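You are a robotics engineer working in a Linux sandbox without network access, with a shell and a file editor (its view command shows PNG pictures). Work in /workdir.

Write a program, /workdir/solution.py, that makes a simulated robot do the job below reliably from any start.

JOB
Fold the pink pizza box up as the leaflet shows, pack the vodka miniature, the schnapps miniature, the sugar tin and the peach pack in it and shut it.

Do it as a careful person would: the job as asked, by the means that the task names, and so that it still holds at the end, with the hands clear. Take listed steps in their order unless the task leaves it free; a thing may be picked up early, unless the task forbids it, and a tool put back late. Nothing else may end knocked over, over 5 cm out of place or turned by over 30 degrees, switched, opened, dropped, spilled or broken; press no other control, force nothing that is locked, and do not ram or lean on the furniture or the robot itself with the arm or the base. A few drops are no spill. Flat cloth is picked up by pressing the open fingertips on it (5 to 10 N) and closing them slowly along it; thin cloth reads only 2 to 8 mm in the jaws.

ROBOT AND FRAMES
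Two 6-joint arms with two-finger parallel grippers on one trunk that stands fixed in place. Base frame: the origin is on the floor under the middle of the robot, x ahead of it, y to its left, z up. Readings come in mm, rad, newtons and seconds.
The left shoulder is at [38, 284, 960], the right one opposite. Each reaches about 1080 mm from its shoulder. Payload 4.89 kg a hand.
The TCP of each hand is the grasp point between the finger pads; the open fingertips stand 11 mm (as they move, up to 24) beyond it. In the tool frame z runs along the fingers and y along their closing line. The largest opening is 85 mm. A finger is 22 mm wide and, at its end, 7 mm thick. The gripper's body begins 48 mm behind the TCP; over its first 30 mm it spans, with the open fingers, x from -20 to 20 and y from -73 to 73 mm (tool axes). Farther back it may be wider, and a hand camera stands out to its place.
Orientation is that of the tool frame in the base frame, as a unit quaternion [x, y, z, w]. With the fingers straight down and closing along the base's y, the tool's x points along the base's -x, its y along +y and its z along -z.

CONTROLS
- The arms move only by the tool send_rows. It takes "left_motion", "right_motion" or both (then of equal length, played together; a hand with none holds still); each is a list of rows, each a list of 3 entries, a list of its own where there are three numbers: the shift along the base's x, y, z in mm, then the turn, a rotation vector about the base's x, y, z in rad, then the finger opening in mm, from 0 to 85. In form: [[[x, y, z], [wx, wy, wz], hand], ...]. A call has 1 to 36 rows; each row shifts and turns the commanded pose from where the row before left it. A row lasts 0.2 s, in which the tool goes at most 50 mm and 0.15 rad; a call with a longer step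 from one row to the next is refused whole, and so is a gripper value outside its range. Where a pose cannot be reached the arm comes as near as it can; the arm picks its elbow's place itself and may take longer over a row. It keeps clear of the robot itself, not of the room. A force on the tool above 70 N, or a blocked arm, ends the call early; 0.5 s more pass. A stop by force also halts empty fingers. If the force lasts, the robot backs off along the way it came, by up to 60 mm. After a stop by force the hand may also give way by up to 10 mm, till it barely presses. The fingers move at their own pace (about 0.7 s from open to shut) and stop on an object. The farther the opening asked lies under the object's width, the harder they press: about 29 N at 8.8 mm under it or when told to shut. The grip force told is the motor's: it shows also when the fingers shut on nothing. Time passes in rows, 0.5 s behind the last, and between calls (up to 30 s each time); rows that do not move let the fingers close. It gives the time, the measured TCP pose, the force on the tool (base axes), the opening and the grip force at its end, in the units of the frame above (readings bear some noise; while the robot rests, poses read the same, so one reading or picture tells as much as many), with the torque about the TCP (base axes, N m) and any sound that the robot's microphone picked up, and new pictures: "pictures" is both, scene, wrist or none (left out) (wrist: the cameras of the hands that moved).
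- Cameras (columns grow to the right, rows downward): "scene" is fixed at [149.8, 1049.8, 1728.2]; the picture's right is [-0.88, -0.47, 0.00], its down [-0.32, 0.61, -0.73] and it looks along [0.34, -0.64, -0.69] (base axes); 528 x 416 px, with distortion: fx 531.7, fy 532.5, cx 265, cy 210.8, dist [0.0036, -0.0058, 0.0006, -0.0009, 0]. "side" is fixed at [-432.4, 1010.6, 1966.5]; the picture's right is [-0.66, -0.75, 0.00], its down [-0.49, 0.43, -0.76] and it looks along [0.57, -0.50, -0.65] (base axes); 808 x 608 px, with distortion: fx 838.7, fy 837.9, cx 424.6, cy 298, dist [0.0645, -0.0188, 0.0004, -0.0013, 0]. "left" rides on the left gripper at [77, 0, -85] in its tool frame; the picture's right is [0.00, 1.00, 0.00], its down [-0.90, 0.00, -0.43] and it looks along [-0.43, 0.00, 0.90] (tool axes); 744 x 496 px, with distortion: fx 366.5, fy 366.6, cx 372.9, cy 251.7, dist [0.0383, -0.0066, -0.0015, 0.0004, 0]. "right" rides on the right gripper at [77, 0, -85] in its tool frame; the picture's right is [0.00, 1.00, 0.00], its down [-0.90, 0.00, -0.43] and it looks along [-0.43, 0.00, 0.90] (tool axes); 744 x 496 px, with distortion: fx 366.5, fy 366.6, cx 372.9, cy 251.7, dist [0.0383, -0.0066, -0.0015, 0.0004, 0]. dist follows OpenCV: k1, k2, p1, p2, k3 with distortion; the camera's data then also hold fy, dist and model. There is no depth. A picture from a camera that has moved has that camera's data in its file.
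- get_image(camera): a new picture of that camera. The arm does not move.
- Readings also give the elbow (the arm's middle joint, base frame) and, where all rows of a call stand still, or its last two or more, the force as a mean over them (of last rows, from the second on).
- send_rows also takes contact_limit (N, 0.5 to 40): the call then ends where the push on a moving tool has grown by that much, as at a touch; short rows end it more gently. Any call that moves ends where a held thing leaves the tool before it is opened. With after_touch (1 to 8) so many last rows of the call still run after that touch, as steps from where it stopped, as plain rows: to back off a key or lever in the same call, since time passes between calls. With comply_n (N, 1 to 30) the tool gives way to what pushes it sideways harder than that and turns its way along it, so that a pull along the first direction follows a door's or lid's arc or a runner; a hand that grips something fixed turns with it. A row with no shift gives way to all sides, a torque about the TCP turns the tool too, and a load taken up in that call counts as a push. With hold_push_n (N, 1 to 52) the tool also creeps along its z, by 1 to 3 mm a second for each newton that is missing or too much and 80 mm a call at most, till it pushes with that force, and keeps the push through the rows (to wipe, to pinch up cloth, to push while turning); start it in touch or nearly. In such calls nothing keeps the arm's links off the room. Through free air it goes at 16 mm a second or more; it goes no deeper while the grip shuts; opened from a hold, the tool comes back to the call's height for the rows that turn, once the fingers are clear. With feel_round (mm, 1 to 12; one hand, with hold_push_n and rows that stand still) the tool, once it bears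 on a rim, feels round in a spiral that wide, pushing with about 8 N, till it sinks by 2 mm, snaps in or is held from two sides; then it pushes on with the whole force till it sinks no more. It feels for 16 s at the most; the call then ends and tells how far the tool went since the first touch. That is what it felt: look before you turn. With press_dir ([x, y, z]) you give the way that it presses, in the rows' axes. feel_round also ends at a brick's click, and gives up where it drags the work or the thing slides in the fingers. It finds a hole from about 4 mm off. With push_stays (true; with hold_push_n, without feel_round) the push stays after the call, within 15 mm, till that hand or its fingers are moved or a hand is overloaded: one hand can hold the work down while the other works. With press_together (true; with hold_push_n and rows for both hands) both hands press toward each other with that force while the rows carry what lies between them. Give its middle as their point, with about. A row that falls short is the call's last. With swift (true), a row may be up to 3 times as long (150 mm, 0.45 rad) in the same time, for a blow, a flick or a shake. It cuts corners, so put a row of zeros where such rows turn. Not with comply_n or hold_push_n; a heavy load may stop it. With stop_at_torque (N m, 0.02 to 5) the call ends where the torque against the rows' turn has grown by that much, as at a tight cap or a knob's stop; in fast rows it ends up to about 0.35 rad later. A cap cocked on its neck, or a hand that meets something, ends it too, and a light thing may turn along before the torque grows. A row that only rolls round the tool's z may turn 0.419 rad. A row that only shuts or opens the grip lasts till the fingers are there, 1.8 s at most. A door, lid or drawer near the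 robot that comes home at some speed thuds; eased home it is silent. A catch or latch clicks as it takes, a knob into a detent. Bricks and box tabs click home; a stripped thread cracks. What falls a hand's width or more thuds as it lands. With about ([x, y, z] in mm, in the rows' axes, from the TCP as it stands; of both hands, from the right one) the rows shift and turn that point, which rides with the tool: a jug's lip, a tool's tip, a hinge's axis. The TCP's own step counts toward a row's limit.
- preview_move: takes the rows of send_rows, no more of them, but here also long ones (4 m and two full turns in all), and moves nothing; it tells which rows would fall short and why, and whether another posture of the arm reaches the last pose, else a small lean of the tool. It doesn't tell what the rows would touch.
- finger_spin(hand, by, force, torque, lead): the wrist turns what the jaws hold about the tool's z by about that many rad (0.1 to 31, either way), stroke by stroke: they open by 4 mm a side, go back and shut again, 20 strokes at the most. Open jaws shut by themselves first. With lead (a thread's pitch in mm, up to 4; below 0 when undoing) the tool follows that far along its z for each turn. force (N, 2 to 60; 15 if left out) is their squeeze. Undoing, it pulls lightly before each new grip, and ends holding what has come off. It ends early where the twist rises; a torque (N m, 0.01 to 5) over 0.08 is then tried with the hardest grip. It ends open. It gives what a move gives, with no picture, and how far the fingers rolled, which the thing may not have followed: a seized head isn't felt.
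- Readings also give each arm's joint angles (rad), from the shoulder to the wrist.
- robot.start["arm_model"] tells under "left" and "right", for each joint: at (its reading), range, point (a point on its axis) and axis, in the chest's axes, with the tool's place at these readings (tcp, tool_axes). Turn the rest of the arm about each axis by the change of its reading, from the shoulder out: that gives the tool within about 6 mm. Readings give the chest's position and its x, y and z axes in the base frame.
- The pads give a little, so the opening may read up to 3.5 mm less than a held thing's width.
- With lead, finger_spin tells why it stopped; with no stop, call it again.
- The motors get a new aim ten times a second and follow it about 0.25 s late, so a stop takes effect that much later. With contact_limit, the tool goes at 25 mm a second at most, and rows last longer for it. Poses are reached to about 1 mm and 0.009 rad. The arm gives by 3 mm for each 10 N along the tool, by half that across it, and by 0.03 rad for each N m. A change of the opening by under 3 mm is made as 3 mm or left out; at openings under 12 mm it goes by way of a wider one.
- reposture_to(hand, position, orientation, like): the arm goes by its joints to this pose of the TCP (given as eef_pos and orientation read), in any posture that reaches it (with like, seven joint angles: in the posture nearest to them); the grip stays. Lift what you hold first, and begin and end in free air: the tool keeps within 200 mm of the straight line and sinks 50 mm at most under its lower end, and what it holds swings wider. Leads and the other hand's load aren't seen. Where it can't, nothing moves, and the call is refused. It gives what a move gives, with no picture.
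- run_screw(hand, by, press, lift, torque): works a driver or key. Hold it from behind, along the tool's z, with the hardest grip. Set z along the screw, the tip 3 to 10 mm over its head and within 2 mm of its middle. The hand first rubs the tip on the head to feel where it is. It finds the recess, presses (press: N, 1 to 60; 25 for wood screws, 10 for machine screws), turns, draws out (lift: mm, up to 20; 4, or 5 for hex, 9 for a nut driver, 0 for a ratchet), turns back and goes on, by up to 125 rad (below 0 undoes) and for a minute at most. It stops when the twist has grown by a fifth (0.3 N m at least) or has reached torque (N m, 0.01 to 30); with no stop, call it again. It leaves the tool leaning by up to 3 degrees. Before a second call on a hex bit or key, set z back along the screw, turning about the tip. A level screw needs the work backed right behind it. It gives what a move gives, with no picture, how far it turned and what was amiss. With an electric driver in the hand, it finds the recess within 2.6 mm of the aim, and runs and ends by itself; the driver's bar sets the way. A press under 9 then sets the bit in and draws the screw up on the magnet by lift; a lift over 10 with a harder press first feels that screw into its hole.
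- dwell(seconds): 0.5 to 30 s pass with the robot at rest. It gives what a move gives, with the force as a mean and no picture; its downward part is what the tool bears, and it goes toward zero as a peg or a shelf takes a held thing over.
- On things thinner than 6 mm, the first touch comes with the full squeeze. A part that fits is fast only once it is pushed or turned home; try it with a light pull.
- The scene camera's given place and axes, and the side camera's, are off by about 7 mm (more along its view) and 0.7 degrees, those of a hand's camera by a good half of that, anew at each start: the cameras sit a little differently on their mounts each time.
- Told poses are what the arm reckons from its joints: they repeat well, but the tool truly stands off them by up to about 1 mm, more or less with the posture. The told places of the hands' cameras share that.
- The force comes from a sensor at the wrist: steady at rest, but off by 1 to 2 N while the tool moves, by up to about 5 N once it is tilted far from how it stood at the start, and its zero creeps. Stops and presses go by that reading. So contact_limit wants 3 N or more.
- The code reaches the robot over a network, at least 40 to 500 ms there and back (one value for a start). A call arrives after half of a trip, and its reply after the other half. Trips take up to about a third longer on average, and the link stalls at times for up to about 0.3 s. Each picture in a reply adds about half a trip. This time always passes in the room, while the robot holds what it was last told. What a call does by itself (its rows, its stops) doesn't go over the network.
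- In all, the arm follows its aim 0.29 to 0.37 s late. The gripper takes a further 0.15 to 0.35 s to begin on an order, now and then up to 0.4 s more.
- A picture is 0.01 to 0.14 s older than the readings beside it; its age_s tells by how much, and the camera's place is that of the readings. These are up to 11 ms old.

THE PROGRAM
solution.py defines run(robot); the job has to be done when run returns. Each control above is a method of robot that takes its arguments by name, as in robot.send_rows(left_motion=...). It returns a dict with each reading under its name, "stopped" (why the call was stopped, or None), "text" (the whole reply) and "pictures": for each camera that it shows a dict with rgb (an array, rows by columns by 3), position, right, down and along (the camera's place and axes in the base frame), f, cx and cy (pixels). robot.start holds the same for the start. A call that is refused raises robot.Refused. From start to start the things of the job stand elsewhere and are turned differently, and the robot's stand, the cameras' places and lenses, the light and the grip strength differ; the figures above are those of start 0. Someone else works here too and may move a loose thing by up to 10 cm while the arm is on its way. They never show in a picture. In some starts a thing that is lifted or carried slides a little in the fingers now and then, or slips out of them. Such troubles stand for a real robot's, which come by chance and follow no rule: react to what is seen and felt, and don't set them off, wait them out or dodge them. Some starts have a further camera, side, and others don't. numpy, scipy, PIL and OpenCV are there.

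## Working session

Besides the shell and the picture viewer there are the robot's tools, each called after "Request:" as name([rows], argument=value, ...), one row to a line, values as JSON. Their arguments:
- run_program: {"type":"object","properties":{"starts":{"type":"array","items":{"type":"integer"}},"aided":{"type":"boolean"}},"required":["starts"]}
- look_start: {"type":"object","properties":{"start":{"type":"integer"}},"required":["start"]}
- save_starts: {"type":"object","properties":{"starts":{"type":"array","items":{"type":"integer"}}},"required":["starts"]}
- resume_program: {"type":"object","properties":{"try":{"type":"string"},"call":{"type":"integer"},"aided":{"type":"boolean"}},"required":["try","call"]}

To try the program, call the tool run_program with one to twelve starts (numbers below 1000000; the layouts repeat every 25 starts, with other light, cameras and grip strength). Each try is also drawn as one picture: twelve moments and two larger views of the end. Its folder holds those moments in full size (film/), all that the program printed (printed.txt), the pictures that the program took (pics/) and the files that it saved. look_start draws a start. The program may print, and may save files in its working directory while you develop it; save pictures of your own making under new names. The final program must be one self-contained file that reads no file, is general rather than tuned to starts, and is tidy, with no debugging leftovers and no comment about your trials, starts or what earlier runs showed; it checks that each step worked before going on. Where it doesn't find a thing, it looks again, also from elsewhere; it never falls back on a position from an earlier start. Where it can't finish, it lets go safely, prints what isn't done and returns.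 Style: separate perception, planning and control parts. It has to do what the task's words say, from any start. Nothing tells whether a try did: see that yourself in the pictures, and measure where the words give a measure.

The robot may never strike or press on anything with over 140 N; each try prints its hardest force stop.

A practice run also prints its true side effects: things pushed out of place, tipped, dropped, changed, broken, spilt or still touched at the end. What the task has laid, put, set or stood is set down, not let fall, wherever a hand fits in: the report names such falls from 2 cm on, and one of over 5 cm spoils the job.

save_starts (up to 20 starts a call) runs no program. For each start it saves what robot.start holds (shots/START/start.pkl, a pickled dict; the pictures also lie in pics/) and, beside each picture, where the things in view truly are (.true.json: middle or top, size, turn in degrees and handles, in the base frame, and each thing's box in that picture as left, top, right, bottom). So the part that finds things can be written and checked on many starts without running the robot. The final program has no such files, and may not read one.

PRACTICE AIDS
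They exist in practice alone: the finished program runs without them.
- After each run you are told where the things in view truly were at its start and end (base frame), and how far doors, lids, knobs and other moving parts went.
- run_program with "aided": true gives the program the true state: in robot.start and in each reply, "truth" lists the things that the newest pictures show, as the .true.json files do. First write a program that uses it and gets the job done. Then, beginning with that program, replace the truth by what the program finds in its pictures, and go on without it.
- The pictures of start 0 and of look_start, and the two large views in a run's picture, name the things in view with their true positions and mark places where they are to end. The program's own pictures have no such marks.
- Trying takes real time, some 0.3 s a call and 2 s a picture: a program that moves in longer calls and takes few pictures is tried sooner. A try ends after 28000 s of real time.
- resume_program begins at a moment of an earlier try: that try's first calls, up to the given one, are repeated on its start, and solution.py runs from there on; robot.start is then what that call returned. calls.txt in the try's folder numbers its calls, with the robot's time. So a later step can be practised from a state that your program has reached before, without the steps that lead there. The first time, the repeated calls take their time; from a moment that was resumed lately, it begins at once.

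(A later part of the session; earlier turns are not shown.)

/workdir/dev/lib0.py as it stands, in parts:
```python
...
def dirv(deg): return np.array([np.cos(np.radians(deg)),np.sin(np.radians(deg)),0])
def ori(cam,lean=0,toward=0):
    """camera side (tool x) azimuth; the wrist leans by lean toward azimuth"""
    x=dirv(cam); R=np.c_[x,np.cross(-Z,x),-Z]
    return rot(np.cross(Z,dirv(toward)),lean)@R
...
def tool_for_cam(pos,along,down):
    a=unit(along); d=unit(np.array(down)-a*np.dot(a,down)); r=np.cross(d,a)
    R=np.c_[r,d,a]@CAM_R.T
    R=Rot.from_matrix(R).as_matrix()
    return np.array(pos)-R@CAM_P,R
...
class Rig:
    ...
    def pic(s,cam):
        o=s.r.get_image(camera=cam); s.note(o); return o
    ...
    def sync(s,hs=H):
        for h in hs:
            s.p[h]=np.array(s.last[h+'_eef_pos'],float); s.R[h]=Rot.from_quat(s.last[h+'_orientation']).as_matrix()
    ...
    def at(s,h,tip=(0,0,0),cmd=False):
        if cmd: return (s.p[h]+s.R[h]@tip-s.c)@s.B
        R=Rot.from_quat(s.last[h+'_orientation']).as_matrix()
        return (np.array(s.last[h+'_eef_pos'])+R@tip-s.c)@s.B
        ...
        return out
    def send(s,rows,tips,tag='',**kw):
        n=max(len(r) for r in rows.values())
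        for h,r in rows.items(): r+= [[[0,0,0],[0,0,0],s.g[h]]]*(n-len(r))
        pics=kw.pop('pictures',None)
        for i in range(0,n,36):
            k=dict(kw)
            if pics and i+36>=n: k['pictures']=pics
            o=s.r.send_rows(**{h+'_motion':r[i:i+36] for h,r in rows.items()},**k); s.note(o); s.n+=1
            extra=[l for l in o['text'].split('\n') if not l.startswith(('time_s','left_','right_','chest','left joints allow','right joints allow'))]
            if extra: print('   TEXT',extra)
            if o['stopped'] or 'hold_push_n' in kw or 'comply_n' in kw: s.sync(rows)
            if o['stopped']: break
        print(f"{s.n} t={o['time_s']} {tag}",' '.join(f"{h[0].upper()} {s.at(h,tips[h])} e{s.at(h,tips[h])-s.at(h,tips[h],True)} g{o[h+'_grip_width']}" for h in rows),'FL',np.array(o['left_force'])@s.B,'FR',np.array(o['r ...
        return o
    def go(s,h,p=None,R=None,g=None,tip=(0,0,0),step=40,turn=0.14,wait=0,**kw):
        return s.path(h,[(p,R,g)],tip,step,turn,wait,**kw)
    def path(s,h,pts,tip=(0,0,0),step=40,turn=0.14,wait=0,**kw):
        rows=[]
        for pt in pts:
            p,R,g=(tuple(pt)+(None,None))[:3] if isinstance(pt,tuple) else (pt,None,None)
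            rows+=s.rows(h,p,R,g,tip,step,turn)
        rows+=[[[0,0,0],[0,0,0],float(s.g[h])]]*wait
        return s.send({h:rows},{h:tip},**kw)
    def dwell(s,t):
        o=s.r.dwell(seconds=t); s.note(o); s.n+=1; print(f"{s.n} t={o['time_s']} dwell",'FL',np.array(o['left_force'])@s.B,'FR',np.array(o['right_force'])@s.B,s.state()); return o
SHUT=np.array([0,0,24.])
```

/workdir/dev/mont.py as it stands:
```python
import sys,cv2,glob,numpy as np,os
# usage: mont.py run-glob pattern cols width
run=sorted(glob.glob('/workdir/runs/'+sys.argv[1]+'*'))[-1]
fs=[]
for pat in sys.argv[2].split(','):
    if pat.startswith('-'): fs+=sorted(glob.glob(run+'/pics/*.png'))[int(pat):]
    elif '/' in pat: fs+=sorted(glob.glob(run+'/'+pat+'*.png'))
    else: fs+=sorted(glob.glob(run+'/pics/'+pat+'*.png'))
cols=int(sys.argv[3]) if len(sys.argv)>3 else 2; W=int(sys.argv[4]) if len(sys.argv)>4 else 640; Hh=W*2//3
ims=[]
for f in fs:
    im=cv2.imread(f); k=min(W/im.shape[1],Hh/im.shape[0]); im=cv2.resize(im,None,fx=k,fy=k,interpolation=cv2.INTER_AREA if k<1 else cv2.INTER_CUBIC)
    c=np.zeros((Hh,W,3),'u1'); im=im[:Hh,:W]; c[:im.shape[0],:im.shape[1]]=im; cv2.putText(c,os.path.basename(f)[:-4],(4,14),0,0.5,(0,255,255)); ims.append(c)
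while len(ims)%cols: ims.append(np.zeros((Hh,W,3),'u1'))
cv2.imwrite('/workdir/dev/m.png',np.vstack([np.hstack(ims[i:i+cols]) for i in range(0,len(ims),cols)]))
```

Request:
resume_program(try="runs/006_start0", call=23, aided=true)

```text
start 0: the program ran to its end; ended at 135 s after 29 calls; force stops 0; side effects: kit box is still touched; picture: runs/007_start0/film.png
truly, at the start (base frame, mm): pink pizza box middle [626.0, 184.0, 741.0], turned 46.0 degrees; vodka miniature middle [709.0, -117.0, 750.0], turned 136.0 degrees; pink pizza box inside top [625.0, 185.0, 743.0], turned 46.0 degrees; schnapps miniature middle [769.0, -263.0, 750.0], turned 128.0 degrees; sugar tin middle [922.0, -61.0, 750.0], turned -158.0 degrees; peach pack middle [816.0, -144.0, 750.0], turned 95.0 degrees; pink pizza box front wall middle [709.0, 102.0, 741.0], turned to -0.0 degrees (shut 90.0, open 0.0); pink pizza box right side middle [715.0, 274.0, 741.0], turned to 0.0 degrees (shut 90.0, open 0.0); pink pizza box wall top middle [729.0, 83.0, 741.0], turned to -0.0 degrees (shut 90.0, open 0.0); pink pizza box right front ear middle [798.0, 191.0, 741.0], turned to -0.0 degrees (shut 90.0, open 0.0); pink pizza box inner wall middle [749.0, 64.0, 741.0], turned to 0.0 degrees (shut 90.0, open 0.0); pink pizza box back wall middle [543.0, 265.0, 741.0], turned to -0.0 degrees (shut 90.0, open 0.0); pink pizza box left side middle [538.0, 94.0, 741.0], turned to 0.0 degrees (shut 90.0, open 0.0); pink pizza box right back ear middle [632.0, 355.0, 741.0], turned to 0.0 degrees (shut 90.0, open 0.0); pink pizza box left front ear middle [622.0, 12.0, 741.0], turned to -0.0 degrees (shut 90.0, open 0.0); leaflet middle [906.0, 353.0, 873.0], turned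 -60.0 degrees
truly, at the end (base frame, mm): pink pizza box middle [625.0, 183.0, 741.0], turned 46.0 degrees; vodka miniature middle [709.0, -117.0, 750.0], turned 136.0 degrees; pink pizza box inside top [624.0, 184.0, 743.0], turned 46.0 degrees; schnapps miniature middle [769.0, -263.0, 750.0], turned 128.0 degrees; sugar tin middle [922.0, -61.0, 750.0], turned -158.0 degrees; peach pack middle [816.0, -144.0, 750.0], turned 95.0 degrees; pink pizza box right side middle [706.0, 267.0, 761.0], turned to 54.0 degrees (shut 90.0, open 0.0); pink pizza box left side middle [538.0, 92.0, 742.0], turned to 0.0 degrees (shut 90.0, open 0.0); pink pizza box front wall middle [709.0, 102.0, 742.0], turned to 0.0 degrees (shut 90.0, open 0.0); pink pizza box left front ear middle [622.0, 11.0, 742.0], turned to 0.0 degrees (shut 90.0, open 0.0); pink pizza box right back ear middle [622.0, 347.0, 761.0], turned to -0.0 degrees (shut 90.0, open 0.0); pink pizza box right front ear middle [790.0, 185.0, 761.0], turned to -0.0 degrees (shut 90.0, open 0.0); pink pizza box wall top middle [729.0, 83.0, 742.0], turned to -0.0 degrees (shut 90.0, open 0.0); pink pizza box inner wall middle [749.0, 64.0, 742.0], turned to -0.0 degrees (shut 90.0, open 0.0); pink pizza box back wall middle [542.0, 264.0, 741.0], turned to 0.0 degrees (shut 90.0, open 0.0); pink pizza box left back ear middle [455.0, 173.0, 742.0], turned to 0.0 degrees (shut 90.0, open 0.0)
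truly, parts that move: pink pizza box front wall turns from 90 (shut) to 0 (open) degrees: -0 at the start, -0 to -0 on the way, 0 at the end; pink pizza box right side turns from 90 (shut) to 0 (open) degrees: 0 at the start, 0 to 104.8 on the way, 54 at the end; pink pizza box wall top turns from 90 (shut) to 0 (open) degrees: -0 at the start, -0 to -0 on the way, -0 at the end; pink pizza box right front ear turns from 90 (shut) to 0 (open) degrees: -0 at the start, -0 to -0 on the way, -0 at the end; pink pizza box inner wall turns from 90 (shut) to 0 (open) degrees: 0 at the start, 0 to 0 on the way, -0 at the end; pink pizza box back wall turns from 90 (shut) to 0 (open) degrees: -0 at the start, -0 to -0 on the way, 0 at the end; pink pizza box left side turns from 90 (shut) to 0 (open) degrees: 0 at the start, 0 to 0 on the way, 0 at the end; pink pizza box right back ear turns from 90 (shut) to 0 (open) degrees: 0 at the start, 0 to 0 on the way, -0 at the end
] 0 t0 RS=25.4
9 t=50.7 a=30 L [143.9   0.8  22.2] e[ 1.8  0.8 -1. ] g85.2 FL [ 5.7  0.3 -2.2] FR [-4.1  2.6 19.6] box [0. 0. 1.] 0 t0 RS=29.7
10 t=52.8 a=40 L [139.5   0.8  29.1] e[ 1.8  0.8 -0.8] g85.2 FL [ 5.2  0.2 -2.2] FR [-4.1  2.7 19.8] box [0. 0. 1.] 0 t0 RS=39.7
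11 t=54.9  L [147.6   0.4  12.6] e[1.3 0.4 0.6] g85.2 FL [3.1 0.2 1. ] FR [-4.1  2.6 19.4] box [0. 0. 1.] 0 t0 RS=18.7
12 t=60.5 dwell FL [3.  0.  1.1] FR [-3.8  2.7 19.7] box [0. 0. 1.] 0 t0 RS=18.7
13 t=62.4 a=30 L [140.4   1.2  22.7] e[5.3 1.2 3.5] g85.5 FL [13.5  0.1  3.7] FR [-7.   1.8 20. ] box [-1.  0.  1.] 0 t0 RS=33.1
14 t=63.9 a=40 L [136.7   1.1  27.8] e[5.1 1.1 3. ] g85.5 FL [11.8  2.1  3.6] FR [-6.9  2.1 20. ] box [-1.  0.  1.] 0 t0 RS=40.4
15 t=65.4 a=50 L [131.4   0.9  32.5] e[4.3 0.9 2.9] g85.5 FL [9.9 0.3 3.6] FR [-6.8  1.7 19.9] box [-2. -1.  1.] 0 t0 RS=49.5
16 t=66.8 a=60 L [124.6   0.5  35.8] e[2.8 0.5 2.1] g85.5 FL [ 6.4 -0.3  2.6] FR [-6.7  2.  19.8] box [-2. -1.  1.] 0 t0 RS=59.0
17 t=68.3 a=70 L [118.4   0.4  37.6] e[2.4 0.4 0.9] g85.5 FL [ 6.  -0.7  2.2] FR [-6.6  1.8 19.9] box [-2. -1.  1.] 0 t0 RS=67.2
18 t=69.8 a=80 L [111.2   0.6  39.8] e[1.6 0.6 1.1] g85.2 FL [5.2 0.5 1.4] FR [-6.5  2.1 19.8] box [-2. -1.  1.] 0 t0 RS=76.2
19 t=71.3 a=90 L [105.3   0.4  40.3] e[2.3 0.4 0.8] g85.2 FL [5.2 0.2 1.3] FR [-6.7  2.  19.7] box [-1.  0.  1.] 0 t0 RS=83.6
20 t=73.2  L [128.9   0.8  30.1] e[ 0.5  0.8 -1. ] g85.2 FL [ 0.6  0.1 -0.1] FR [-6.4  1.9 19.4] box [-1.  0.  1.] 0 t0 RS=53.1
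21 t=78.8 dwell FL [ 1.  -0.6  0. ] FR [-5.9  2.1 19.3] box [-1.  0.  1.] 0 t0 RS=53.3
22 t=99.3 dwell FL [1.5 0.  0.4] FR [-4.8  2.1 19.4] box [-1.  0.  1.] 0 t0 RS=53.6
23 t=101.6 a=80 L [109.8   0.6  38.2] e[ 0.2  0.6 -0.5] g85.2 FL [4.1 0.2 0.9] FR [-4.8  2.  19.2] box [-1.  0.  1.] 0 t0 RS=77.8
24 t=103.1 a=90 L [104.8   0.8  39. ] e[ 1.8  0.8 -0.5] g85.2 FL [5.3 0.4 0.3] FR [-4.8  1.9 19.4] box [-1.  0.  1.] 0 t0 RS=84.9
25 t=104.6 a=100 L [97.5  0.5 39.5] e[1.1 0.5 0.3] g85.2 FL [4.7 0.5 0.8] FR [-4.8  1.9 19.3] box [-1.  0.  1.] 0 t0 RS=95.6
26 t=106.1 a=110 L [91.   0.5 38.2] e[1.  0.5 0.4] g85.2 FL [4.8 0.6 2.3] FR [-4.4  1.8 19.1] box [-1.  0.  1.] 0 t0 RS=104.8
27 t=108.4  L [131.4   0.7  34.3] e[-0.2  0.7 -0.7] g85.2 FL [-0.2 -0.5  0.5] FR [-4.5  1.9 19. ] box [-1.  0.  1.] 0 t0 RS=54.0
28 t=114.0 dwell FL [-0.5 -0.5  0.2] FR [-4.1  1.8 19.1] box [-1.  0.  1.] 0 t0 RS=54.0
29 t=134.5 dwell FL [-0.4 -0.4  0.3] FR [-3.3  2.  19. ] box [-1.  0.  1.] 0 t0 RS=54.0
162.57870888710022
```

```bash
cd /workdir/dev; cat ../runs/007_start0/calls.txt | tail -4; cat lib0.py > ../solution.py; cat >> ../solution.py <<'E'
def run(robot):
    t0=time.time()
    g=Rig(robot)
    R=ori(90,12,0); sg=np.sign(R[0,1]); tip=np.array([0,-7*sg,24])
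    def P(a,r,off=1.5): return [101.5+r*np.cos(np.radians(a))+off*np.sin(np.radians(a)),0,1.5+r*np.sin(np.radians(a))-off*np.cos(np.radians(a))]
    g.go('left',g.at('left')+[0,0,50])
    g.go('left',[150,0,70],R,0,tip=tip,wait=3)
    g.go('left',P(35,42),tip=tip)
    for top in(110,130,150,165):
        g.path('left',[P(a,40) for a in range(40,top+1,5)],tip=tip,step=6,wait=2,tag=f'a={top}')
        g.path('left',[P(a,42) for a in range(top,34,-10)],tip=tip,step=10,wait=2,tag=f'back')
    g.pic('side')
    print(time.time()-t0)
E
```

```text
49 106.1 s send_rows
50 108.4 s send_rows
51 114.0 s dwell
52 134.5 s dwell
```

Request:
resume_program(try="runs/007_start0", call=50, aided=true)

```text
start 0: the program ran to its end; ended at 147 s after 12 calls; force stops 0; side effects: kit box is still touched; picture: runs/008_start0/film.png
truly, at the start (base frame, mm): pink pizza box middle [626.0, 184.0, 741.0], turned 46.0 degrees; vodka miniature middle [709.0, -117.0, 750.0], turned 136.0 degrees; pink pizza box inside top [625.0, 185.0, 743.0], turned 46.0 degrees; schnapps miniature middle [769.0, -263.0, 750.0], turned 128.0 degrees; sugar tin middle [922.0, -61.0, 750.0], turned -158.0 degrees; peach pack middle [816.0, -144.0, 750.0], turned 95.0 degrees; pink pizza box front wall middle [709.0, 102.0, 741.0], turned to -0.0 degrees (shut 90.0, open 0.0); pink pizza box right side middle [715.0, 274.0, 741.0], turned to 0.0 degrees (shut 90.0, open 0.0); pink pizza box wall top middle [729.0, 83.0, 741.0], turned to -0.0 degrees (shut 90.0, open 0.0); pink pizza box right front ear middle [798.0, 191.0, 741.0], turned to -0.0 degrees (shut 90.0, open 0.0); pink pizza box inner wall middle [749.0, 64.0, 741.0], turned to 0.0 degrees (shut 90.0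, open 0.0); pink pizza box back wall middle [543.0, 265.0, 741.0], turned to -0.0 degrees (shut 90.0, open 0.0); pink pizza box left side middle [538.0, 94.0, 741.0], turned to 0.0 degrees (shut 90.0, open 0.0); pink pizza box right back ear middle [632.0, 355.0, 741.0], turned to 0.0 degrees (shut 90.0, open 0.0); pink pizza box left front ear middle [622.0, 12.0, 741.0], turned to -0.0 degrees (shut 90.0, open 0.0); leaflet middle [906.0, 353.0, 873.0], turned -60.0 degrees
truly, at the end (base frame, mm): pink pizza box middle [625.0, 183.0, 741.0], turned 46.0 degrees; pink pizza box inside top [624.0, 184.0, 743.0], turned 46.0 degrees; schnapps miniature middle [769.0, -263.0, 750.0], turned 128.0 degrees; sugar tin middle [922.0, -61.0, 750.0], turned -158.0 degrees; peach pack middle [816.0, -144.0, 750.0], turned 95.0 degrees; pink pizza box right side middle [700.0, 261.0, 765.0], turned to 75.2 degrees (shut 90.0, open 0.0); pink pizza box left side middle [538.0, 92.0, 742.0], turned to 0.0 degrees (shut 90.0, open 0.0); pink pizza box front wall middle [709.0, 103.0, 742.0], turned to 0.0 degrees (shut 90.0, open 0.0); pink pizza box left front ear middle [623.0, 11.0, 742.0], turned to 0.0 degrees (shut 90.0, open 0.0); pink pizza box right back ear middle [623.0, 346.0, 763.0], turned to -17.9 degrees (shut 90.0, open 0.0); pink pizza box right front ear middle [790.0, 187.0, 763.0], turned to -17.3 degrees (shut 90.0, open 0.0); pink pizza box wall top middle [729.0, 83.0, 742.0], turned to -0.0 degrees (shut 90.0, open 0.0); pink pizza box inner wall middle [749.0, 64.0, 742.0], turned to -0.0 degrees (shut 90.0, open 0.0); pink pizza box back wall middle [542.0, 264.0, 742.0], turned to 0.0 degrees (shut 90.0, open 0.0); pink pizza box left back ear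 middle [455.0, 173.0, 742.0], turned to 0.0 degrees (shut 90.0, open 0.0); leaflet middle [906.0, 353.0, 873.0], turned -60.0 degrees
truly, parts that move: pink pizza box front wall turns from 90 (shut) to 0 (open) degrees: -0 at the start, -0 to -0 on the way, 0 at the end; pink pizza box right side turns from 90 (shut) to 0 (open) degrees: 0 at the start, 0 to 148.6 on the way, 75.2 at the end; pink pizza box wall top turns from 90 (shut) to 0 (open) degrees: -0 at the start, -0 to -0 on the way, -0 at the end; pink pizza box right front ear turns from 90 (shut) to 0 (open) degrees: -0 at the start, -32.6 to -0 on the way, -17.3 at the end; pink pizza box inner wall turns from 90 (shut) to 0 (open) degrees: 0 at the start, 0 to 0 on the way, -0 at the end; pink pizza box back wall turns from 90 (shut) to 0 (open) degrees: -0 at the start, -0 to -0 on the way, 0 at the end; pink pizza box left side turns from 90 (shut) to 0 (open) degrees: 0 at the start, 0 to 0 on the way, 0 at the end; pink pizza box right back ear turns from 90 (shut) to 0 (open) degrees: 0 at the start, -32.5 to 0 on the way, -17.9 at the end
1 t=109.5  L [ 92.1   0.8 100.8] e[-0.3  0.3 -0.1] g85.2 FL [ 0.4 -0.4  0.2] FR [-4.3  1.8 18.9] box [0. 0. 1.] 0 t0 RS=54.0
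2 t=111.2  L [149.9   0.8  70. ] e[-0.1  0.8  0. ] g0.0 FL [ 0.1 -0.1 -0.1] FR [-4.7  1.9 18.9] box [0. 0. 1.] 0 t0 RS=54.0
3 t=112.2  L [136.3   0.4  24.4] e[-0.5  0.4  0. ] g0.0 FL [ 0.6 -0.1  0.9] FR [-4.2  2.2 19.6] box [0. 0. 1.] 0 t0 RS=54.0
4 t=116.3 a=110 L [90.3  0.  39.9] e[1.1 0.  0.3] g0.0 FL [ 4.5 -0.4  0. ] FR [-4.2  1.9 19.1] box [0. 0. 1.] 0 t0 RS=109.3
5 t=119.0 back L [137.7  -0.1  30.6] e[ 3.1 -0.1  3.2] g0.0 FL [5.2 0.4 7.7] FR [-4.2  1.9 18.8] box [0. 0. 1.] 0 t0 RS=45.3
6 t=123.9 a=130 L [77.5  0.1 34.6] e[0.5 0.1 1.5] g0.0 FL [ 2.5 -0.3  4.2] FR [-3.9  2.  19.1] box [0. 0. 1.] 0 t0 RS=125.6
7 t=127.0 back L [137.1   0.2  30.8] e[2.5 0.2 3.4] g0.0 FL [5.4 2.5 7.6] FR [-3.7  1.8 18.5] box [0. 0. 1.] 0 t0 RS=46.5
8 t=132.7 a=150 L [69.7 -0.7 27.6] e[ 2.1 -0.7  4.8] g0.0 FL [4.2 1.3 9.4] FR [-3.7  1.8 18.8] box [0. 0. 1.] 0 t0 RS=140.2 RFE=-10.9 RBE=-10.9
9 t=136.2 back L [137.3  -0.3  31.2] e[ 2.7 -0.3  3.8] g0.0 FL [4.4 1.2 6.9] FR [-3.6  1.9 18.8] box [0. 0. 1.] 0 t0 RS=45.8 RFE=-0.7 RBE=-0.7
10 t=142.5 a=165 L [66.4 -0.6 22.6] e[ 3.2 -0.6  9.3] g0.0 FL [ 3.5  2.3 19.6] FR [-3.9  0.6 20.2] box [0. 0. 1.] 0 t0 RS=148.6 RFE=-32.6 RBE=-32.5
11 t=146.4 back L [137.3  -0.1  25. ] e[ 0.6 -0.1  0.6] g0.0 FL [-0.6 -0.4 -0.5] FR [-3.6  1.1 20.4] box [0. 0. 1.] 0 t0 RS=75.2 RFE=-17.3 RBE=-17.9
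64.24342799186707
```

```bash
cd /workdir/dev; cat lib0.py > ../solution.py; cat >> ../solution.py <<'E'
def run(robot):
    t0=time.time()
    g=Rig(robot)
    R=ori(90,12,0); sg=np.sign(R[0,1]); tip=np.array([0,-7*sg,24])
    def P(a,r,off=1.5): return [101.5+r*np.cos(np.radians(a))+off*np.sin(np.radians(a)),0,1.5+r*np.sin(np.radians(a))-off*np.cos(np.radians(a))]
    g.go('left',g.at('left')+[0,0,50])
    g.go('left',[150,0,70],R,0,tip=tip,wait=3)
    g.go('left',[150,0,38],tip=tip)
    for top,t in((105,0),(105,0),(105,10),(125,0),(125,15)):
        g.path('left',[P(a,40) for a in range(75,top+1,10)],tip=tip,step=10,tag=f'a={top}')
        if t: g.dwell(t)
        g.path('left',[P(90,42),[150,0,42]],tip=tip,step=15,tag=f'back')
    g.go('right',[-60,-120,200],tip=SHUT)
    g.go('left',[60,0,200],ori(0),0)
    for w in(0,40,85):
        g.go('left',[60,0,200],ori(0),w,wait=3)
        p,R=tool_for_cam([60-170,0,215],[1,0,0],[0,0,1]); g.go('right',p,R,85,pictures='wrist')
    g.go('left',[60,0,200],ori(90),0,wait=3); g.pic('right')
    p,R=tool_for_cam([60-300,0,300],[1,0,0],[0,0,1]); g.go('right',p,R,85,pictures='wrist')
    g.go('left',[60,0,200],ori(180),0,wait=3); g.pic('right')
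    print(time.time()-t0)
E
```

```text
(no output)
```

Request:
resume_program(try="runs/007_start0", call=50, aided=true)

```text
start 0: the program ran to its end; ended at 183 s after 28 calls; force stops 0; side effects: none; picture: runs/009_start0/film.png
truly, at the start (base frame, mm): pink pizza box middle [626.0, 184.0, 741.0], turned 46.0 degrees; vodka miniature middle [709.0, -117.0, 750.0], turned 136.0 degrees; pink pizza box inside top [625.0, 185.0, 743.0], turned 46.0 degrees; schnapps miniature middle [769.0, -263.0, 750.0], turned 128.0 degrees; sugar tin middle [922.0, -61.0, 750.0], turned -158.0 degrees; peach pack middle [816.0, -144.0, 750.0], turned 95.0 degrees; pink pizza box front wall middle [709.0, 102.0, 741.0], turned to -0.0 degrees (shut 90.0, open 0.0); pink pizza box right side middle [715.0, 274.0, 741.0], turned to 0.0 degrees (shut 90.0, open 0.0); pink pizza box wall top middle [729.0, 83.0, 741.0], turned to -0.0 degrees (shut 90.0, open 0.0); pink pizza box right front ear middle [798.0, 191.0, 741.0], turned to -0.0 degrees (shut 90.0, open 0.0); pink pizza box inner wall middle [749.0, 64.0, 741.0], turned to 0.0 degrees (shut 90.0, open 0.0); pink pizza box back wall middle [543.0, 265.0, 741.0], turned to -0.0 degrees (shut 90.0, open 0.0); pink pizza box left side middle [538.0, 94.0, 741.0], turned to 0.0 degrees (shut 90.0, open 0.0); pink pizza box right back ear middle [632.0, 355.0, 741.0], turned to 0.0 degrees (shut 90.0, open 0.0); pink pizza box left front ear middle [622.0, 12.0, 741.0], turned to -0.0 degrees (shut 90.0, open 0.0); leaflet middle [906.0, 353.0, 873.0], turned -60.0 degrees
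truly, at the end (base frame, mm): pink pizza box middle [626.0, 182.0, 742.0], turned 46.0 degrees; vodka miniature middle [709.0, -117.0, 750.0], turned 136.0 degrees; pink pizza box inside top [624.0, 184.0, 743.0], turned 46.0 degrees; sugar tin middle [922.0, -61.0, 750.0], turned -158.0 degrees; peach pack middle [816.0, -144.0, 750.0], turned 95.0 degrees; pink pizza box right side middle [701.0, 261.0, 765.0], turned to 72.3 degrees (shut 90.0, open 0.0); pink pizza box right back ear middle [618.0, 341.0, 765.0], turned to -0.0 degrees (shut 90.0, open 0.0); pink pizza box right front ear middle [786.0, 179.0, 765.0], turned to -0.0 degrees (shut 90.0, open 0.0); pink pizza box back wall middle [542.0, 263.0, 742.0], turned to -0.0 degrees (shut 90.0, open 0.0); pink pizza box front wall middle [709.0, 101.0, 742.0], turned to 0.0 degrees (shut 90.0, open 0.0); pink pizza box wall top middle [729.0, 82.0, 742.0], turned to -0.0 degrees (shut 90.0, open 0.0); pink pizza box inner wall middle [749.0, 63.0, 742.0], turned to -0.0 degrees (shut 90.0, open 0.0); pink pizza box left side middle [538.0, 92.0, 742.0], turned to 0.0 degrees (shut 90.0, open 0.0); leaflet middle [906.0, 353.0, 873.0], turned -60.0 degrees; pink pizza box left back ear middle [455.0, 172.0, 742.0], turned to 0.0 degrees (shut 90.0, open 0.0); pink pizza box left front ear middle [622.0, 10.0, 742.0], turned to 0.0 degrees (shut 90.0, open 0.0)
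truly, parts that move: pink pizza box front wall turns from 90 (shut) to 0 (open) degrees: -0 at the start, -0 to -0 on the way, 0 at the end; pink pizza box right side turns from 90 (shut) to 0 (open) degrees: 0 at the start, 0 to 122.3 on the way, 72.3 at the end; pink pizza box wall top turns from 90 (shut) to 0 (open) degrees: -0 at the start, -0 to -0 on the way, -0 at the end; pink pizza box right front ear turns from 90 (shut) to 0 (open) degrees: -0 at the start, -0 to -0 on the way, -0 at the end; pink pizza box inner wall turns from 90 (shut) to 0 (open) degrees: 0 at the start, 0 to 0 on the way, -0 at the end; pink pizza box back wall turns from 90 (shut) to 0 (open) degrees: -0 at the start, -0 to -0 on the way, -0 at the end; pink pizza box left side turns from 90 (shut) to 0 (open) degrees: 0 at the start, 0 to 0 on the way, 0 at the end; pink pizza box right back ear turns from 90 (shut) to 0 (open) degrees: 0 at the start, 0 to 0 on the way, -0 at the end
   0.3  41.5] e[ 0.5  0.3 -0.5] g0.0 FL [-0.3 -0.3  1.1] FR [-4.6  1.6 19.2] box [0. 0. 1.] 0 t0 RS=55.1
8 t=121.8 a=105 L [93.6  0.  44.2] e[1.  0.  3.6] g0.0 FL [ 2.1  1.6 10.8] FR [-3.8  0.9 20. ] box [0. 0. 1.] 0 t0 RS=100.4
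9 t=132.3 dwell FL [ 1.9  1.5 10.9] FR [-3.5  1.1 20.1] box [0. 0. 1.] 0 t0 RS=100.9
10 t=134.2 back L [150.5   1.   41.1] e[ 0.5  1.  -0.9] g0.0 FL [-0.4 -0.5  1. ] FR [-3.9  1.1 20.7] box [0. 0. 1.] 0 t0 RS=57.3
11 t=136.7 a=125 L [80.2 -0.  37.6] e[ 0.4 -0.   2.5] g0.0 FL [0.6 0.1 8. ] FR [-4.1  0.9 20.5] box [0. 0. 1.] 0 t0 RS=121.1
12 t=138.6 back L [150.5   1.   41. ] e[ 0.5  1.  -1. ] g0.0 FL [-0.4 -0.6  0.1] FR [-4.2  1.1 20.9] box [0. 0. 1.] 0 t0 RS=61.7
13 t=141.0 a=125 L [80.1 -0.4 37.5] e[ 0.3 -0.4  2.4] g0.0 FL [-0.3  0.3  9.2] FR [-3.   1.1 20.1] box [0. 0. 1.] 0 t0 RS=121.4
14 t=156.6 dwell FL [-0.4  0.   8.6] FR [-2.7  0.8 20. ] box [ 1. -1.  1.] 0 t0 RS=122.3
15 t=158.5 back L [150.8   0.8  40.6] e[ 0.8  0.8 -1.4] g0.0 FL [-0.2 -0.9  0.4] FR [-3.6  1.1 20.7] box [ 1. -1.  1.] 0 t0 RS=72.3
16 t=160.4  R [ -59.8 -119.2  188.9] e[  0.2   0.8 -11.1] g0.0 FL [ 0.1 -0.1 -0.1] FR [ 0.5  2.1 -0.9] box [-0. -1.  2.] 0 t0 RS=72.3
17 t=163.5  L [ 60.9   0.1 197.5] e[ 0.9  0.1 -2.5] g0.0 FL [ 0.1 -0.4  0.4] FR [-0.5  1.9 -1.3] box [-0. -1.  2.] 0 t0 RS=72.3
18 t=165.8  L [ 61.    0.3 198.5] e[ 1.   0.3 -1.5] g0.0 FL [ 0.5 -0.9 -0.3] FR [ 0.1  1.9 -0.9] box [-0. -1.  2.] 0 t0 RS=72.3
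19 t=167.5  R [  0.1   0.8 237.3] e[  0.2   0.8 -10.7] g85.2 FL [ 0.3 -0.9  0. ] FR [ 0.2  2.4 -0.6] box [-0. -1.  2.] 0 t0 RS=72.3
20 t=169.7  L [ 61.    0.3 198.4] e[ 1.   0.3 -1.6] g39.9 FL [ 0.1 -0.9  0. ] FR [ 0.3  2.3 -0.8] box [-0. -1.  2.] 0 t0 RS=72.3
21 t=170.6  R [ -0.3   0.1 237.2] e[ -0.1   0.1 -10.8] g85.2 FL [ 0.1 -0.7  0.1] FR [ 0.3  2.2 -0.8] box [-0. -1.  2.] 0 t0 RS=72.3
22 t=172.7  L [ 61.    0.3 198.4] e[ 1.   0.3 -1.6] g85.2 FL [ 0.3 -1.1 -0.1] FR [ 0.   2.4 -0.8] box [-0. -1.  2.] 0 t0 RS=72.3
23 t=173.6  R [ -0.3   0.3 237.2] e[ -0.1   0.3 -10.8] g85.2 FL [ 0.4 -1.   0. ] FR [ 0.2  2.3 -0.6] box [-0. -1.  2.] 0 t0 RS=72.3
24 t=177.3  L [ 61.    0.3 198.4] e[ 1.   0.3 -1.6] g0.0 FL [-0.  -0.7  0. ] FR [ 0.3  2.3 -0.5] box [-0. -1.  2.] 0 t0 RS=72.3
25 t=178.9  R [-129.6    0.1  321. ] e[  0.5   0.1 -12. ] g85.2 FL [ 0.1 -0.1  0.5] FR [ 0.4  2.5 -1.2] box [-0. -1.  2.] 0 t0 RS=72.3
26 t=182.7  L [ 60.7   0.2 198.7] e[ 0.7  0.2 -1.3] g0.0 FL [-0.1 -0.1  0.1] FR [ 0.5  2.5 -0.9] box [-0. -1.  2.] 0 t0 RS=72.3
108.45031809806824
```

```bash
cd /workdir/dev; head -8 ../runs/009_start0/printed.txt; ls ../runs/009_start0/pics; python3 mont.py 009 -6 3 660
```

```text
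1 t=109.5  L [ 92.1   0.8 100.8] e[-0.3  0.3 -0.1] g85.2 FL [ 0.4 -0.4  0.2] FR [-4.3  1.8 18.9] box [0. 0. 1.] 0 t0 RS=54.0
2 t=111.2  L [149.9   0.8  70. ] e[-0.1  0.8  0. ] g0.0 FL [ 0.1 -0.1 -0.1] FR [-4.7  1.9 18.9] box [0. 0. 1.] 0 t0 RS=54.0
3 t=112.0  L [150.    0.5  38.2] e[0.  0.5 0.2] g0.0 FL [-0.2  0.1  1. ] FR [-4.5  1.8 19.5] box [0. 0. 1.] 0 t0 RS=54.0
4 t=114.1 a=105 L [93.8  0.2 44.3] e[1.2 0.2 3.7] g0.0 FL [2.3 0.7 9.4] FR [-3.6  1.9 18.6] box [0. 0. 1.] 0 t0 RS=100.4
5 t=115.8 back L [150.2   0.2  41.3] e[ 0.2  0.2 -0.7] g0.0 FL [-0.1  0.   0. ] FR [-4.6  1.8 19.3] box [0. 0. 1.] 0 t0 RS=54.6
6 t=118.0 a=105 L [93.4  0.4 44.2] e[0.8 0.4 3.6] g0.0 FL [ 2.1  1.3 10.1] FR [-3.5  1.6 18.4] box [0. 0. 1.] 0 t0 RS=100.7
7 t=119.7 back L [150.5   0.3  41.5] e[ 0.5  0.3 -0.5] g0.0 FL [-0.3 -0.3  1.1] FR [-4.6  1.6 19.2] box [0. 0. 1.] 0 t0 RS=55.1
8 t=121.8 a=105 L [93.6  0.  44.2] e[1.  0.  3.6] g0.0 FL [ 2.1  1.6 10.8] FR [-3.8  0.9 20. ] box [0. 0. 1.] 0 t0 RS=100.4
094_right.json
094_right.png
096_right.json
096_right.png
098_right.json
098_right.png
101_right.json
101_right.png
102_right.json
102_right.png
104_right.json
104_right.png
```

View /workdir/dev/m.png

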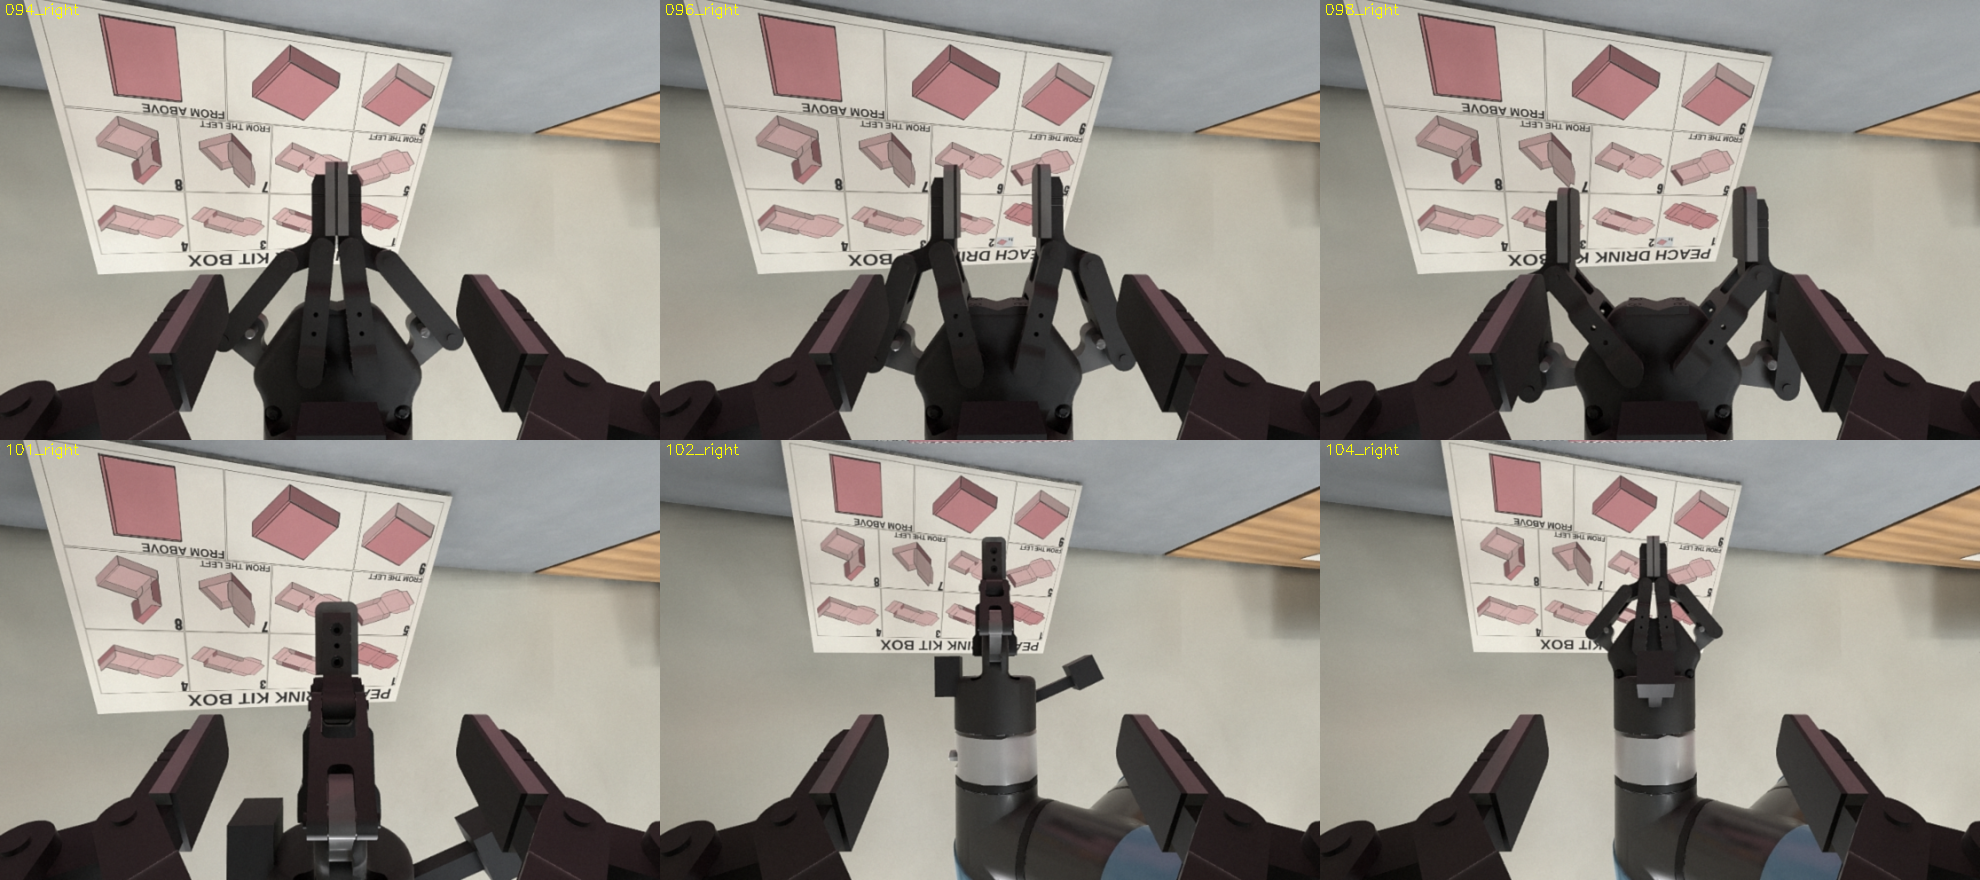

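```bash
cd /workdir/dev; python3 - <<'E'
s=open('lib0.py').read()
s=s.replace("""            if o['stopped'] or 'hold_push_n' in kw or 'comply_n' in kw: s.sync(rows)
""","""            if o['stopped'] or 'hold_push_n' in kw or 'comply_n' in kw: s.sync(rows)
            elif free and i+36>=n:
                for h in rows:
                    e=np.array(o[h+'_eef_pos'])-s.p[h]; s.p[h]=s.p[h]+np.where(abs(e)>1.4,e,0.3*e)
""").replace("def send(s,rows,tips,tag='',**kw):","def send(s,rows,tips,tag='',free=False,**kw):")
s=s.replace("if extra: print('   TEXT',extra)","if extra: print('   TEXT',[x[:60] if 'as much as was asked' in x else x for x in extra])")
s+='''
def ext(w): return 23.9-56.88+np.sqrt(57.15**2-(w/2-5.5)**2)
def pad(R,u,w):
    return np.array([0,np.sign(R[:,1]@u)*w/2,ext(w)])
def V(x,y,z=0.): return np.array([x,y,z],float)
def up(g,h,z=110):
    p=g.at(h,SHUT,True); g.go(h,[p[0],p[1],z],tip=SHUT,free=True,tag='up')
def hold(g,h,p,R,f=22,z=3):
    g.go(h,V(*p,110),R,0,tip=SHUT,free=True)
    low=11*abs(R[2,0])+7*abs(R[2,1])
    g.go(h,V(*p,z+2+low),tip=SHUT,free=True)
    g.go(h,tip=SHUT,wait=8,hold_push_n=f,push_stays=True,press_dir=[0,0,-1],tag='hold')
def arcpt(h,u,a,r,off=1.5):
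    a=np.radians(a); return h+u*(r*np.cos(a)+off*np.sin(a))+Z*(1.5+r*np.sin(a)-off*np.cos(a))
def lift(g,hand,h,az,L,cam,first=16,to=45,sq=3,w=85,tilt=4):
    u=dirv(az); R=ori(cam,tilt,az); tip=pad(R,u,w); h=V(*h)
    g.go(hand,h+u*(L+6)+Z*110,R,w,tip=tip,free=True)
    g.go(hand,h+u*(L+6)+Z*5,tip=tip,free=True)
    g.go(hand,h+u*(L+6)-Z*3,tip=tip,step=1.5,contact_limit=3)
    z=g.at(hand,tip)[2]
    g.go(hand,h+u*(L-8)+Z*(z+0.2),tip=tip,step=1.5,contact_limit=5)
    e=(g.at(hand,tip)-h)@u; h=h+u*(e-L)+Z*z
    g.go(hand,arcpt(h,u,0,L-sq),tip=tip,step=2,tag='squeeze')
    g.path(hand,[arcpt(h,u,a,L-sq) for a in np.linspace(0,first,6)[1:]],tip=tip,step=5,wait=2,tag='first')
    g.path(hand,[arcpt(h,u,first/2,L-1),arcpt(h,u,first/3,L+3),arcpt(h,u,0,L+3)],tip=tip,step=8,tag='down')
    g.path(hand,[arcpt(h,u,0,L-2)]*2+[arcpt(h,u,a,L-2) for a in np.linspace(0,to,9)[1:]],tip=tip,step=8,wait=2,tag='second')
    return h,u,tip
def over(g,hand,h,u,tip,L,top,t):
    r=0.75*L
    g.path(hand,[arcpt(h,u,a,r) for a in np.linspace(90,top,6)],tip=tip,step=8,wait=2,tag='over')
    for i in range(t//4): g.dwell(3.5)
    g.path(hand,[arcpt(h,u,a,r) for a in (115,90)]+[h+u*35+Z*(L-5),h+u*35+Z*110],tip=tip,step=20,free=True,tag='released')
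def ear(g,hand,sx,sy,R,top,t,z=26,r=42):
    h=V(sx*103,sy*88.2,z)
    def P(a):
        a=np.radians(a); d=V(-sx*np.sin(a),sy*np.cos(a)); n=V(sx*np.cos(a),sy*np.sin(a))
        pts=np.array([[x,y,0] for x in(-11,11) for y in(-7,7)]+[[x,y,k] for x in(-10,10) for y in(-14,14) for k in(-8,-22)])@R.T
        return h+d*r+n*(1.5-(pts@n).min())
    g.go(hand,P(-22)+Z*80,R,0,tip=SHUT,free=True)
    g.go(hand,P(-22),tip=SHUT,free=True)
    g.path(hand,[P(a) for a in np.linspace(-10,60,7)],tip=SHUT,step=12,wait=2,tag='ear')
    g.path(hand,[P(a) for a in np.linspace(70,top,8)],tip=SHUT,step=12,wait=2,tag='ear')
    g.dwell(t)
    g.path(hand,[P(a) for a in np.linspace(top,60,5)[1:]]+[P(60)+Z*80],tip=SHUT,step=30,free=True,tag='released')
'''
open('lib0.py','w').write(s)
E
cat lib0.py > ../solution.py; cat >> ../solution.py <<'E'
def run(robot):
    t0=time.time()
    g=Rig(robot)
    hold(g,'left',(60,65),ori(90,25,80))
    h,u,tip=lift(g,'right',(-101.5,-20),180,49,270)
    over(g,'right',h,u,tip,49,142,16)
    up(g,'left'); g.go('left',[110,40,130],ori(90),tip=SHUT,free=True)
    hold(g,'right',(-50,0),ori(180,28,180))
    h,u,tip=lift(g,'left',(101.5,20),0,49,90,first=11,w=50,tilt=6)
    over(g,'left',h,u,tip,49,142,8)
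    ear(g,'left',1,-1,ori(45,5,45),140,8)
    up(g,'right'); g.go('right',[-120,-130,130],ori(180,10,180),tip=SHUT,free=True)
    hold(g,'left',(10,75),ori(90,25,90))
    ear(g,'right',-1,-1,ori(180,10,180),140,15)
    g.pic('left'); g.pic('side')
    print(time.time()-t0)
E
```

```text
(no output)
```

Request:
run_program(starts=[0], aided=true)

```text
start 0: the program ran to its end; ended at 134 s after 53 calls; force stops 0; side effects: kit box is still touched; picture: runs/010_start0/film.png
truly, at the start (base frame, mm): pink pizza box middle [626.0, 184.0, 741.0], turned 46.0 degrees; vodka miniature middle [709.0, -117.0, 750.0], turned 136.0 degrees; pink pizza box inside top [625.0, 185.0, 743.0], turned 46.0 degrees; schnapps miniature middle [769.0, -263.0, 750.0], turned 128.0 degrees; sugar tin middle [922.0, -61.0, 750.0], turned -158.0 degrees; peach pack middle [816.0, -144.0, 750.0], turned 95.0 degrees; pink pizza box front wall middle [709.0, 102.0, 741.0], turned to -0.0 degrees (shut 90.0, open 0.0); pink pizza box right side middle [715.0, 274.0, 741.0], turned to 0.0 degrees (shut 90.0, open 0.0); pink pizza box wall top middle [729.0, 83.0, 741.0], turned to -0.0 degrees (shut 90.0, open 0.0); pink pizza box right front ear middle [798.0, 191.0, 741.0], turned to -0.0 degrees (shut 90.0, open 0.0); pink pizza box inner wall middle [749.0, 64.0, 741.0], turned to 0.0 degrees (shut 90.0, open 0.0); pink pizza box back wall middle [543.0, 265.0, 741.0], turned to -0.0 degrees (shut 90.0, open 0.0); pink pizza box left side middle [538.0, 94.0, 741.0], turned to 0.0 degrees (shut 90.0, open 0.0); pink pizza box right back ear middle [632.0, 355.0, 741.0], turned to 0.0 degrees (shut 90.0, open 0.0); pink pizza box left front ear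 middle [622.0, 12.0, 741.0], turned to -0.0 degrees (shut 90.0, open 0.0); leaflet middle [906.0, 353.0, 873.0], turned -60.0 degrees
truly, at the end (base frame, mm): pink pizza box middle [630.0, 186.0, 741.0], turned 46.0 degrees; vodka miniature middle [709.0, -117.0, 750.0], turned 136.0 degrees; pink pizza box inside top [629.0, 187.0, 743.0], turned 46.0 degrees; schnapps miniature middle [769.0, -263.0, 750.0], turned 128.0 degrees; sugar tin middle [922.0, -61.0, 750.0], turned -158.0 degrees; peach pack middle [816.0, -144.0, 750.0], turned 95.0 degrees; pink pizza box back wall middle [546.0, 267.0, 741.0], turned to 0.0 degrees (shut 90.0, open 0.0); pink pizza box right back ear middle [635.0, 357.0, 742.0], turned to 0.0 degrees (shut 90.0, open 0.0); pink pizza box left front ear middle [626.0, 13.0, 742.0], turned to -0.0 degrees (shut 90.0, open 0.0); pink pizza box left back ear middle [459.0, 176.0, 742.0], turned to 0.0 degrees (shut 90.0, open 0.0); pink pizza box lid middle [467.0, 344.0, 741.0], turned to -0.0 degrees (shut 90.0, open 0.0); pink pizza box right side middle [718.0, 276.0, 741.0], turned to 0.0 degrees (shut 90.0, open 0.0); pink pizza box front wall middle [713.0, 104.0, 742.0], turned to 0.0 degrees (shut 90.0, open 0.0); pink pizza box wall top middle [733.0, 85.0, 742.0], turned to -0.0 degrees (shut 90.0, open 0.0); pink pizza box inner wall middle [752.0, 66.0, 742.0], turned to -0.0 degrees (shut 90.0, open 0.0); pink pizza box left side middle [542.0, 95.0, 742.0], turned to 1.0 degrees (shut 90.0, open 0.0)
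truly, parts that move: pink pizza box front wall turns from 90 (shut) to 0 (open) degrees: -0 at the start, -0 to -0 on the way, 0 at the end; pink pizza box right side turns from 90 (shut) to 0 (open) degrees: 0 at the start, 0 to 9.4 on the way, 0 at the end; pink pizza box wall top turns from 90 (shut) to 0 (open) degrees: -0 at the start, -0 to -0 on the way, -0 at the end; pink pizza box right front ear turns from 90 (shut) to 0 (open) degrees: -0 at the start, -0 to -0 on the way, 0 at the end; pink pizza box inner wall turns from 90 (shut) to 0 (open) degrees: 0 at the start, 0 to 0 on the way, -0 at the end; pink pizza box back wall turns from 90 (shut) to 0 (open) degrees: -0 at the start, -0 to -0 on the way, 0 at the end; pink pizza box left side turns from 90 (shut) to 0 (open) degrees: 0 at the start, 0 to 1 on the way, 1 at the end; pink pizza box right back ear turns from 90 (shut) to 0 (open) degrees: 0 at the start, 0 to 0 on the way, 0 at the end
 -0.2  0.5] FR [-4.1  1.6 21. ] box [ 2. -1.  1.] 0 t0 LS=1.0
32 t=75.2 dwell FL [ 1.1 -0.1  0.6] FR [-3.8  1.6 21.1] box [ 2. -1.  1.] 0 t0 LS=1.0
33 t=79.2 dwell FL [0.8 0.1 0.9] FR [-4.   1.6 21.3] box [ 3. -1.  1.] 0 t0 LS=1.0
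34 t=81.5 released L [137.8  20.4 110.6] e[-0.6  0.3 -0.3] g50.1 FL [ 0.8 -0.6 -0.3] FR [-3.4  1.5 20.8] box [ 3. -1.  1.] 0 t0 LS=1.0
35 t=83.4  L [ 132.5 -121.   105.9] e[-0.4  0.2 -0.1] g0.0 FL [ 0.4 -0.1  0.8] FR [-3.2  1.8 20.9] box [ 3. -1.  1.] 0 t0 LS=1.0
36 t=84.5  L [ 132.5 -121.    25.4] e[-0.4  0.2 -0.4] g0.0 FL [ 0.6 -0.6  1. ] FR [-3.8  1.9 21.2] box [ 3. -1.  1.] 0 t0 LS=1.0
37 t=87.0 ear L [  75.3 -125.    26.1] e[-0.3 -0.2  0.1] g0.0 FL [ 0.6 -0.4  0.7] FR [-3.4  1.4 20.9] box [ 3. -1.  1.] 0 t0 LS=1.0
38 t=89.7 ear L [ 65.1 -65.6  25.9] e[ 0.2 -0.2 -0.1] g0.0 FL [-0.  -1.8  0.7] FR [-3.2  1.2 20.6] box [ 3. -1.  1.] 0 t0 LS=1.0
39 t=98.2 dwell FL [-0.1 -1.5  0.6] FR [-2.7  1.6 20.7] box [ 4. -1.  1.] 0 t0 LS=1.0
40 t=100.3 released L [  76.1 -124.5  106.2] e[0.3 0.2 0.1] g0.0 FL [-0.  -0.3 -0.4] FR [-2.3  0.7 22.2] box [ 4. -1.  1.] 0 t0 LS=1.0
41 t=101.6 up R [-49.6  -0.2  98.4] e[-0.1 -0.1 -0.1] g0.0 FL [-0.4 -0.1 -0.1] FR [ 0.3  1.  -0.3] box [ 3. -1.  2.] 0 t0 LS=1.0
42 t=103.1  R [-120.7 -130.   130.4] e[-0.5  0.   0.3] g0.0 FL [-0.  -0.6  0.3] FR [-0.1  0.3 -0.2] box [ 3. -1.  2.] 0 t0 LS=1.0
43 t=105.2  L [  9.8  75.1 109.6] e[-0.2  0.1 -0.3] g0.0 FL [ 0.6 -1.2  0.6] FR [-0.1  0.3 -0.2] box [ 3. -1.  2.] 0 t0 LS=1.0
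44 t=106.5  L [ 9.9 74.5  9.3] e[-0.  -0.4 -0.2] g0.0 FL [ 1.  -1.4  1.7] FR [ 0.4  0.1 -0.1] box [ 3. -1.  2.] 0 t0 LS=1.0
45 t=109.0 hold L [10.2 74.3  7.5] e[0. 0. 0.] g0.0 FL [-2.9  1.2 20.6] FR [ 0.1 -0.   0. ] box [ 3. -1.  1.] 0 t0 LS=1.0
46 t=109.9  R [-132.2 -121.   106.1] e[-0.1  0.5  0.1] g0.0 FL [-2.9  1.  21.1] FR [0.2 0.5 0.2] box [ 3. -1.  1.] 0 t0 LS=1.0
47 t=111.2  R [-133.2 -121.6   26.5] e[-0.8  0.   0.3] g0.0 FL [-2.8  1.  21.1] FR [ 0.   0.1 -0.1] box [ 3. -1.  1.] 0 t0 LS=1.0
48 t=113.7 ear R [ -76.  -124.6   26.4] e[-0.4  0.1  0.4] g0.0 FL [-2.5  0.8 20.6] FR [-0.3  0.2  0. ] box [ 3. -1.  1.] 0 t0 LS=1.0
49 t=116.3 ear R [-59.9 -69.1  25.8] e[ 0.1  0.4 -0.2] g0.0 FL [-2.2  0.5 20.8] FR [ 0.3 -0.2  0. ] box [ 3. -1.  1.] 0 t0 LS=1.0
50 t=131.9 dwell FL [-1.6 -0.3 20.4] FR [ 0.2 -0.2  0.1] box [ 4. -1.  1.] 0 t0 LS=1.0
51 t=134.1 released R [ -75.6 -125.1  106.6] e[-0.1 -0.3  0.4] g0.0 FL [-1.7 -2.4 22.5] FR [ 0.1  0.1 -0.4] box [ 4. -1.  1.] 0 t0 LS=1.0
185.480309009552
```

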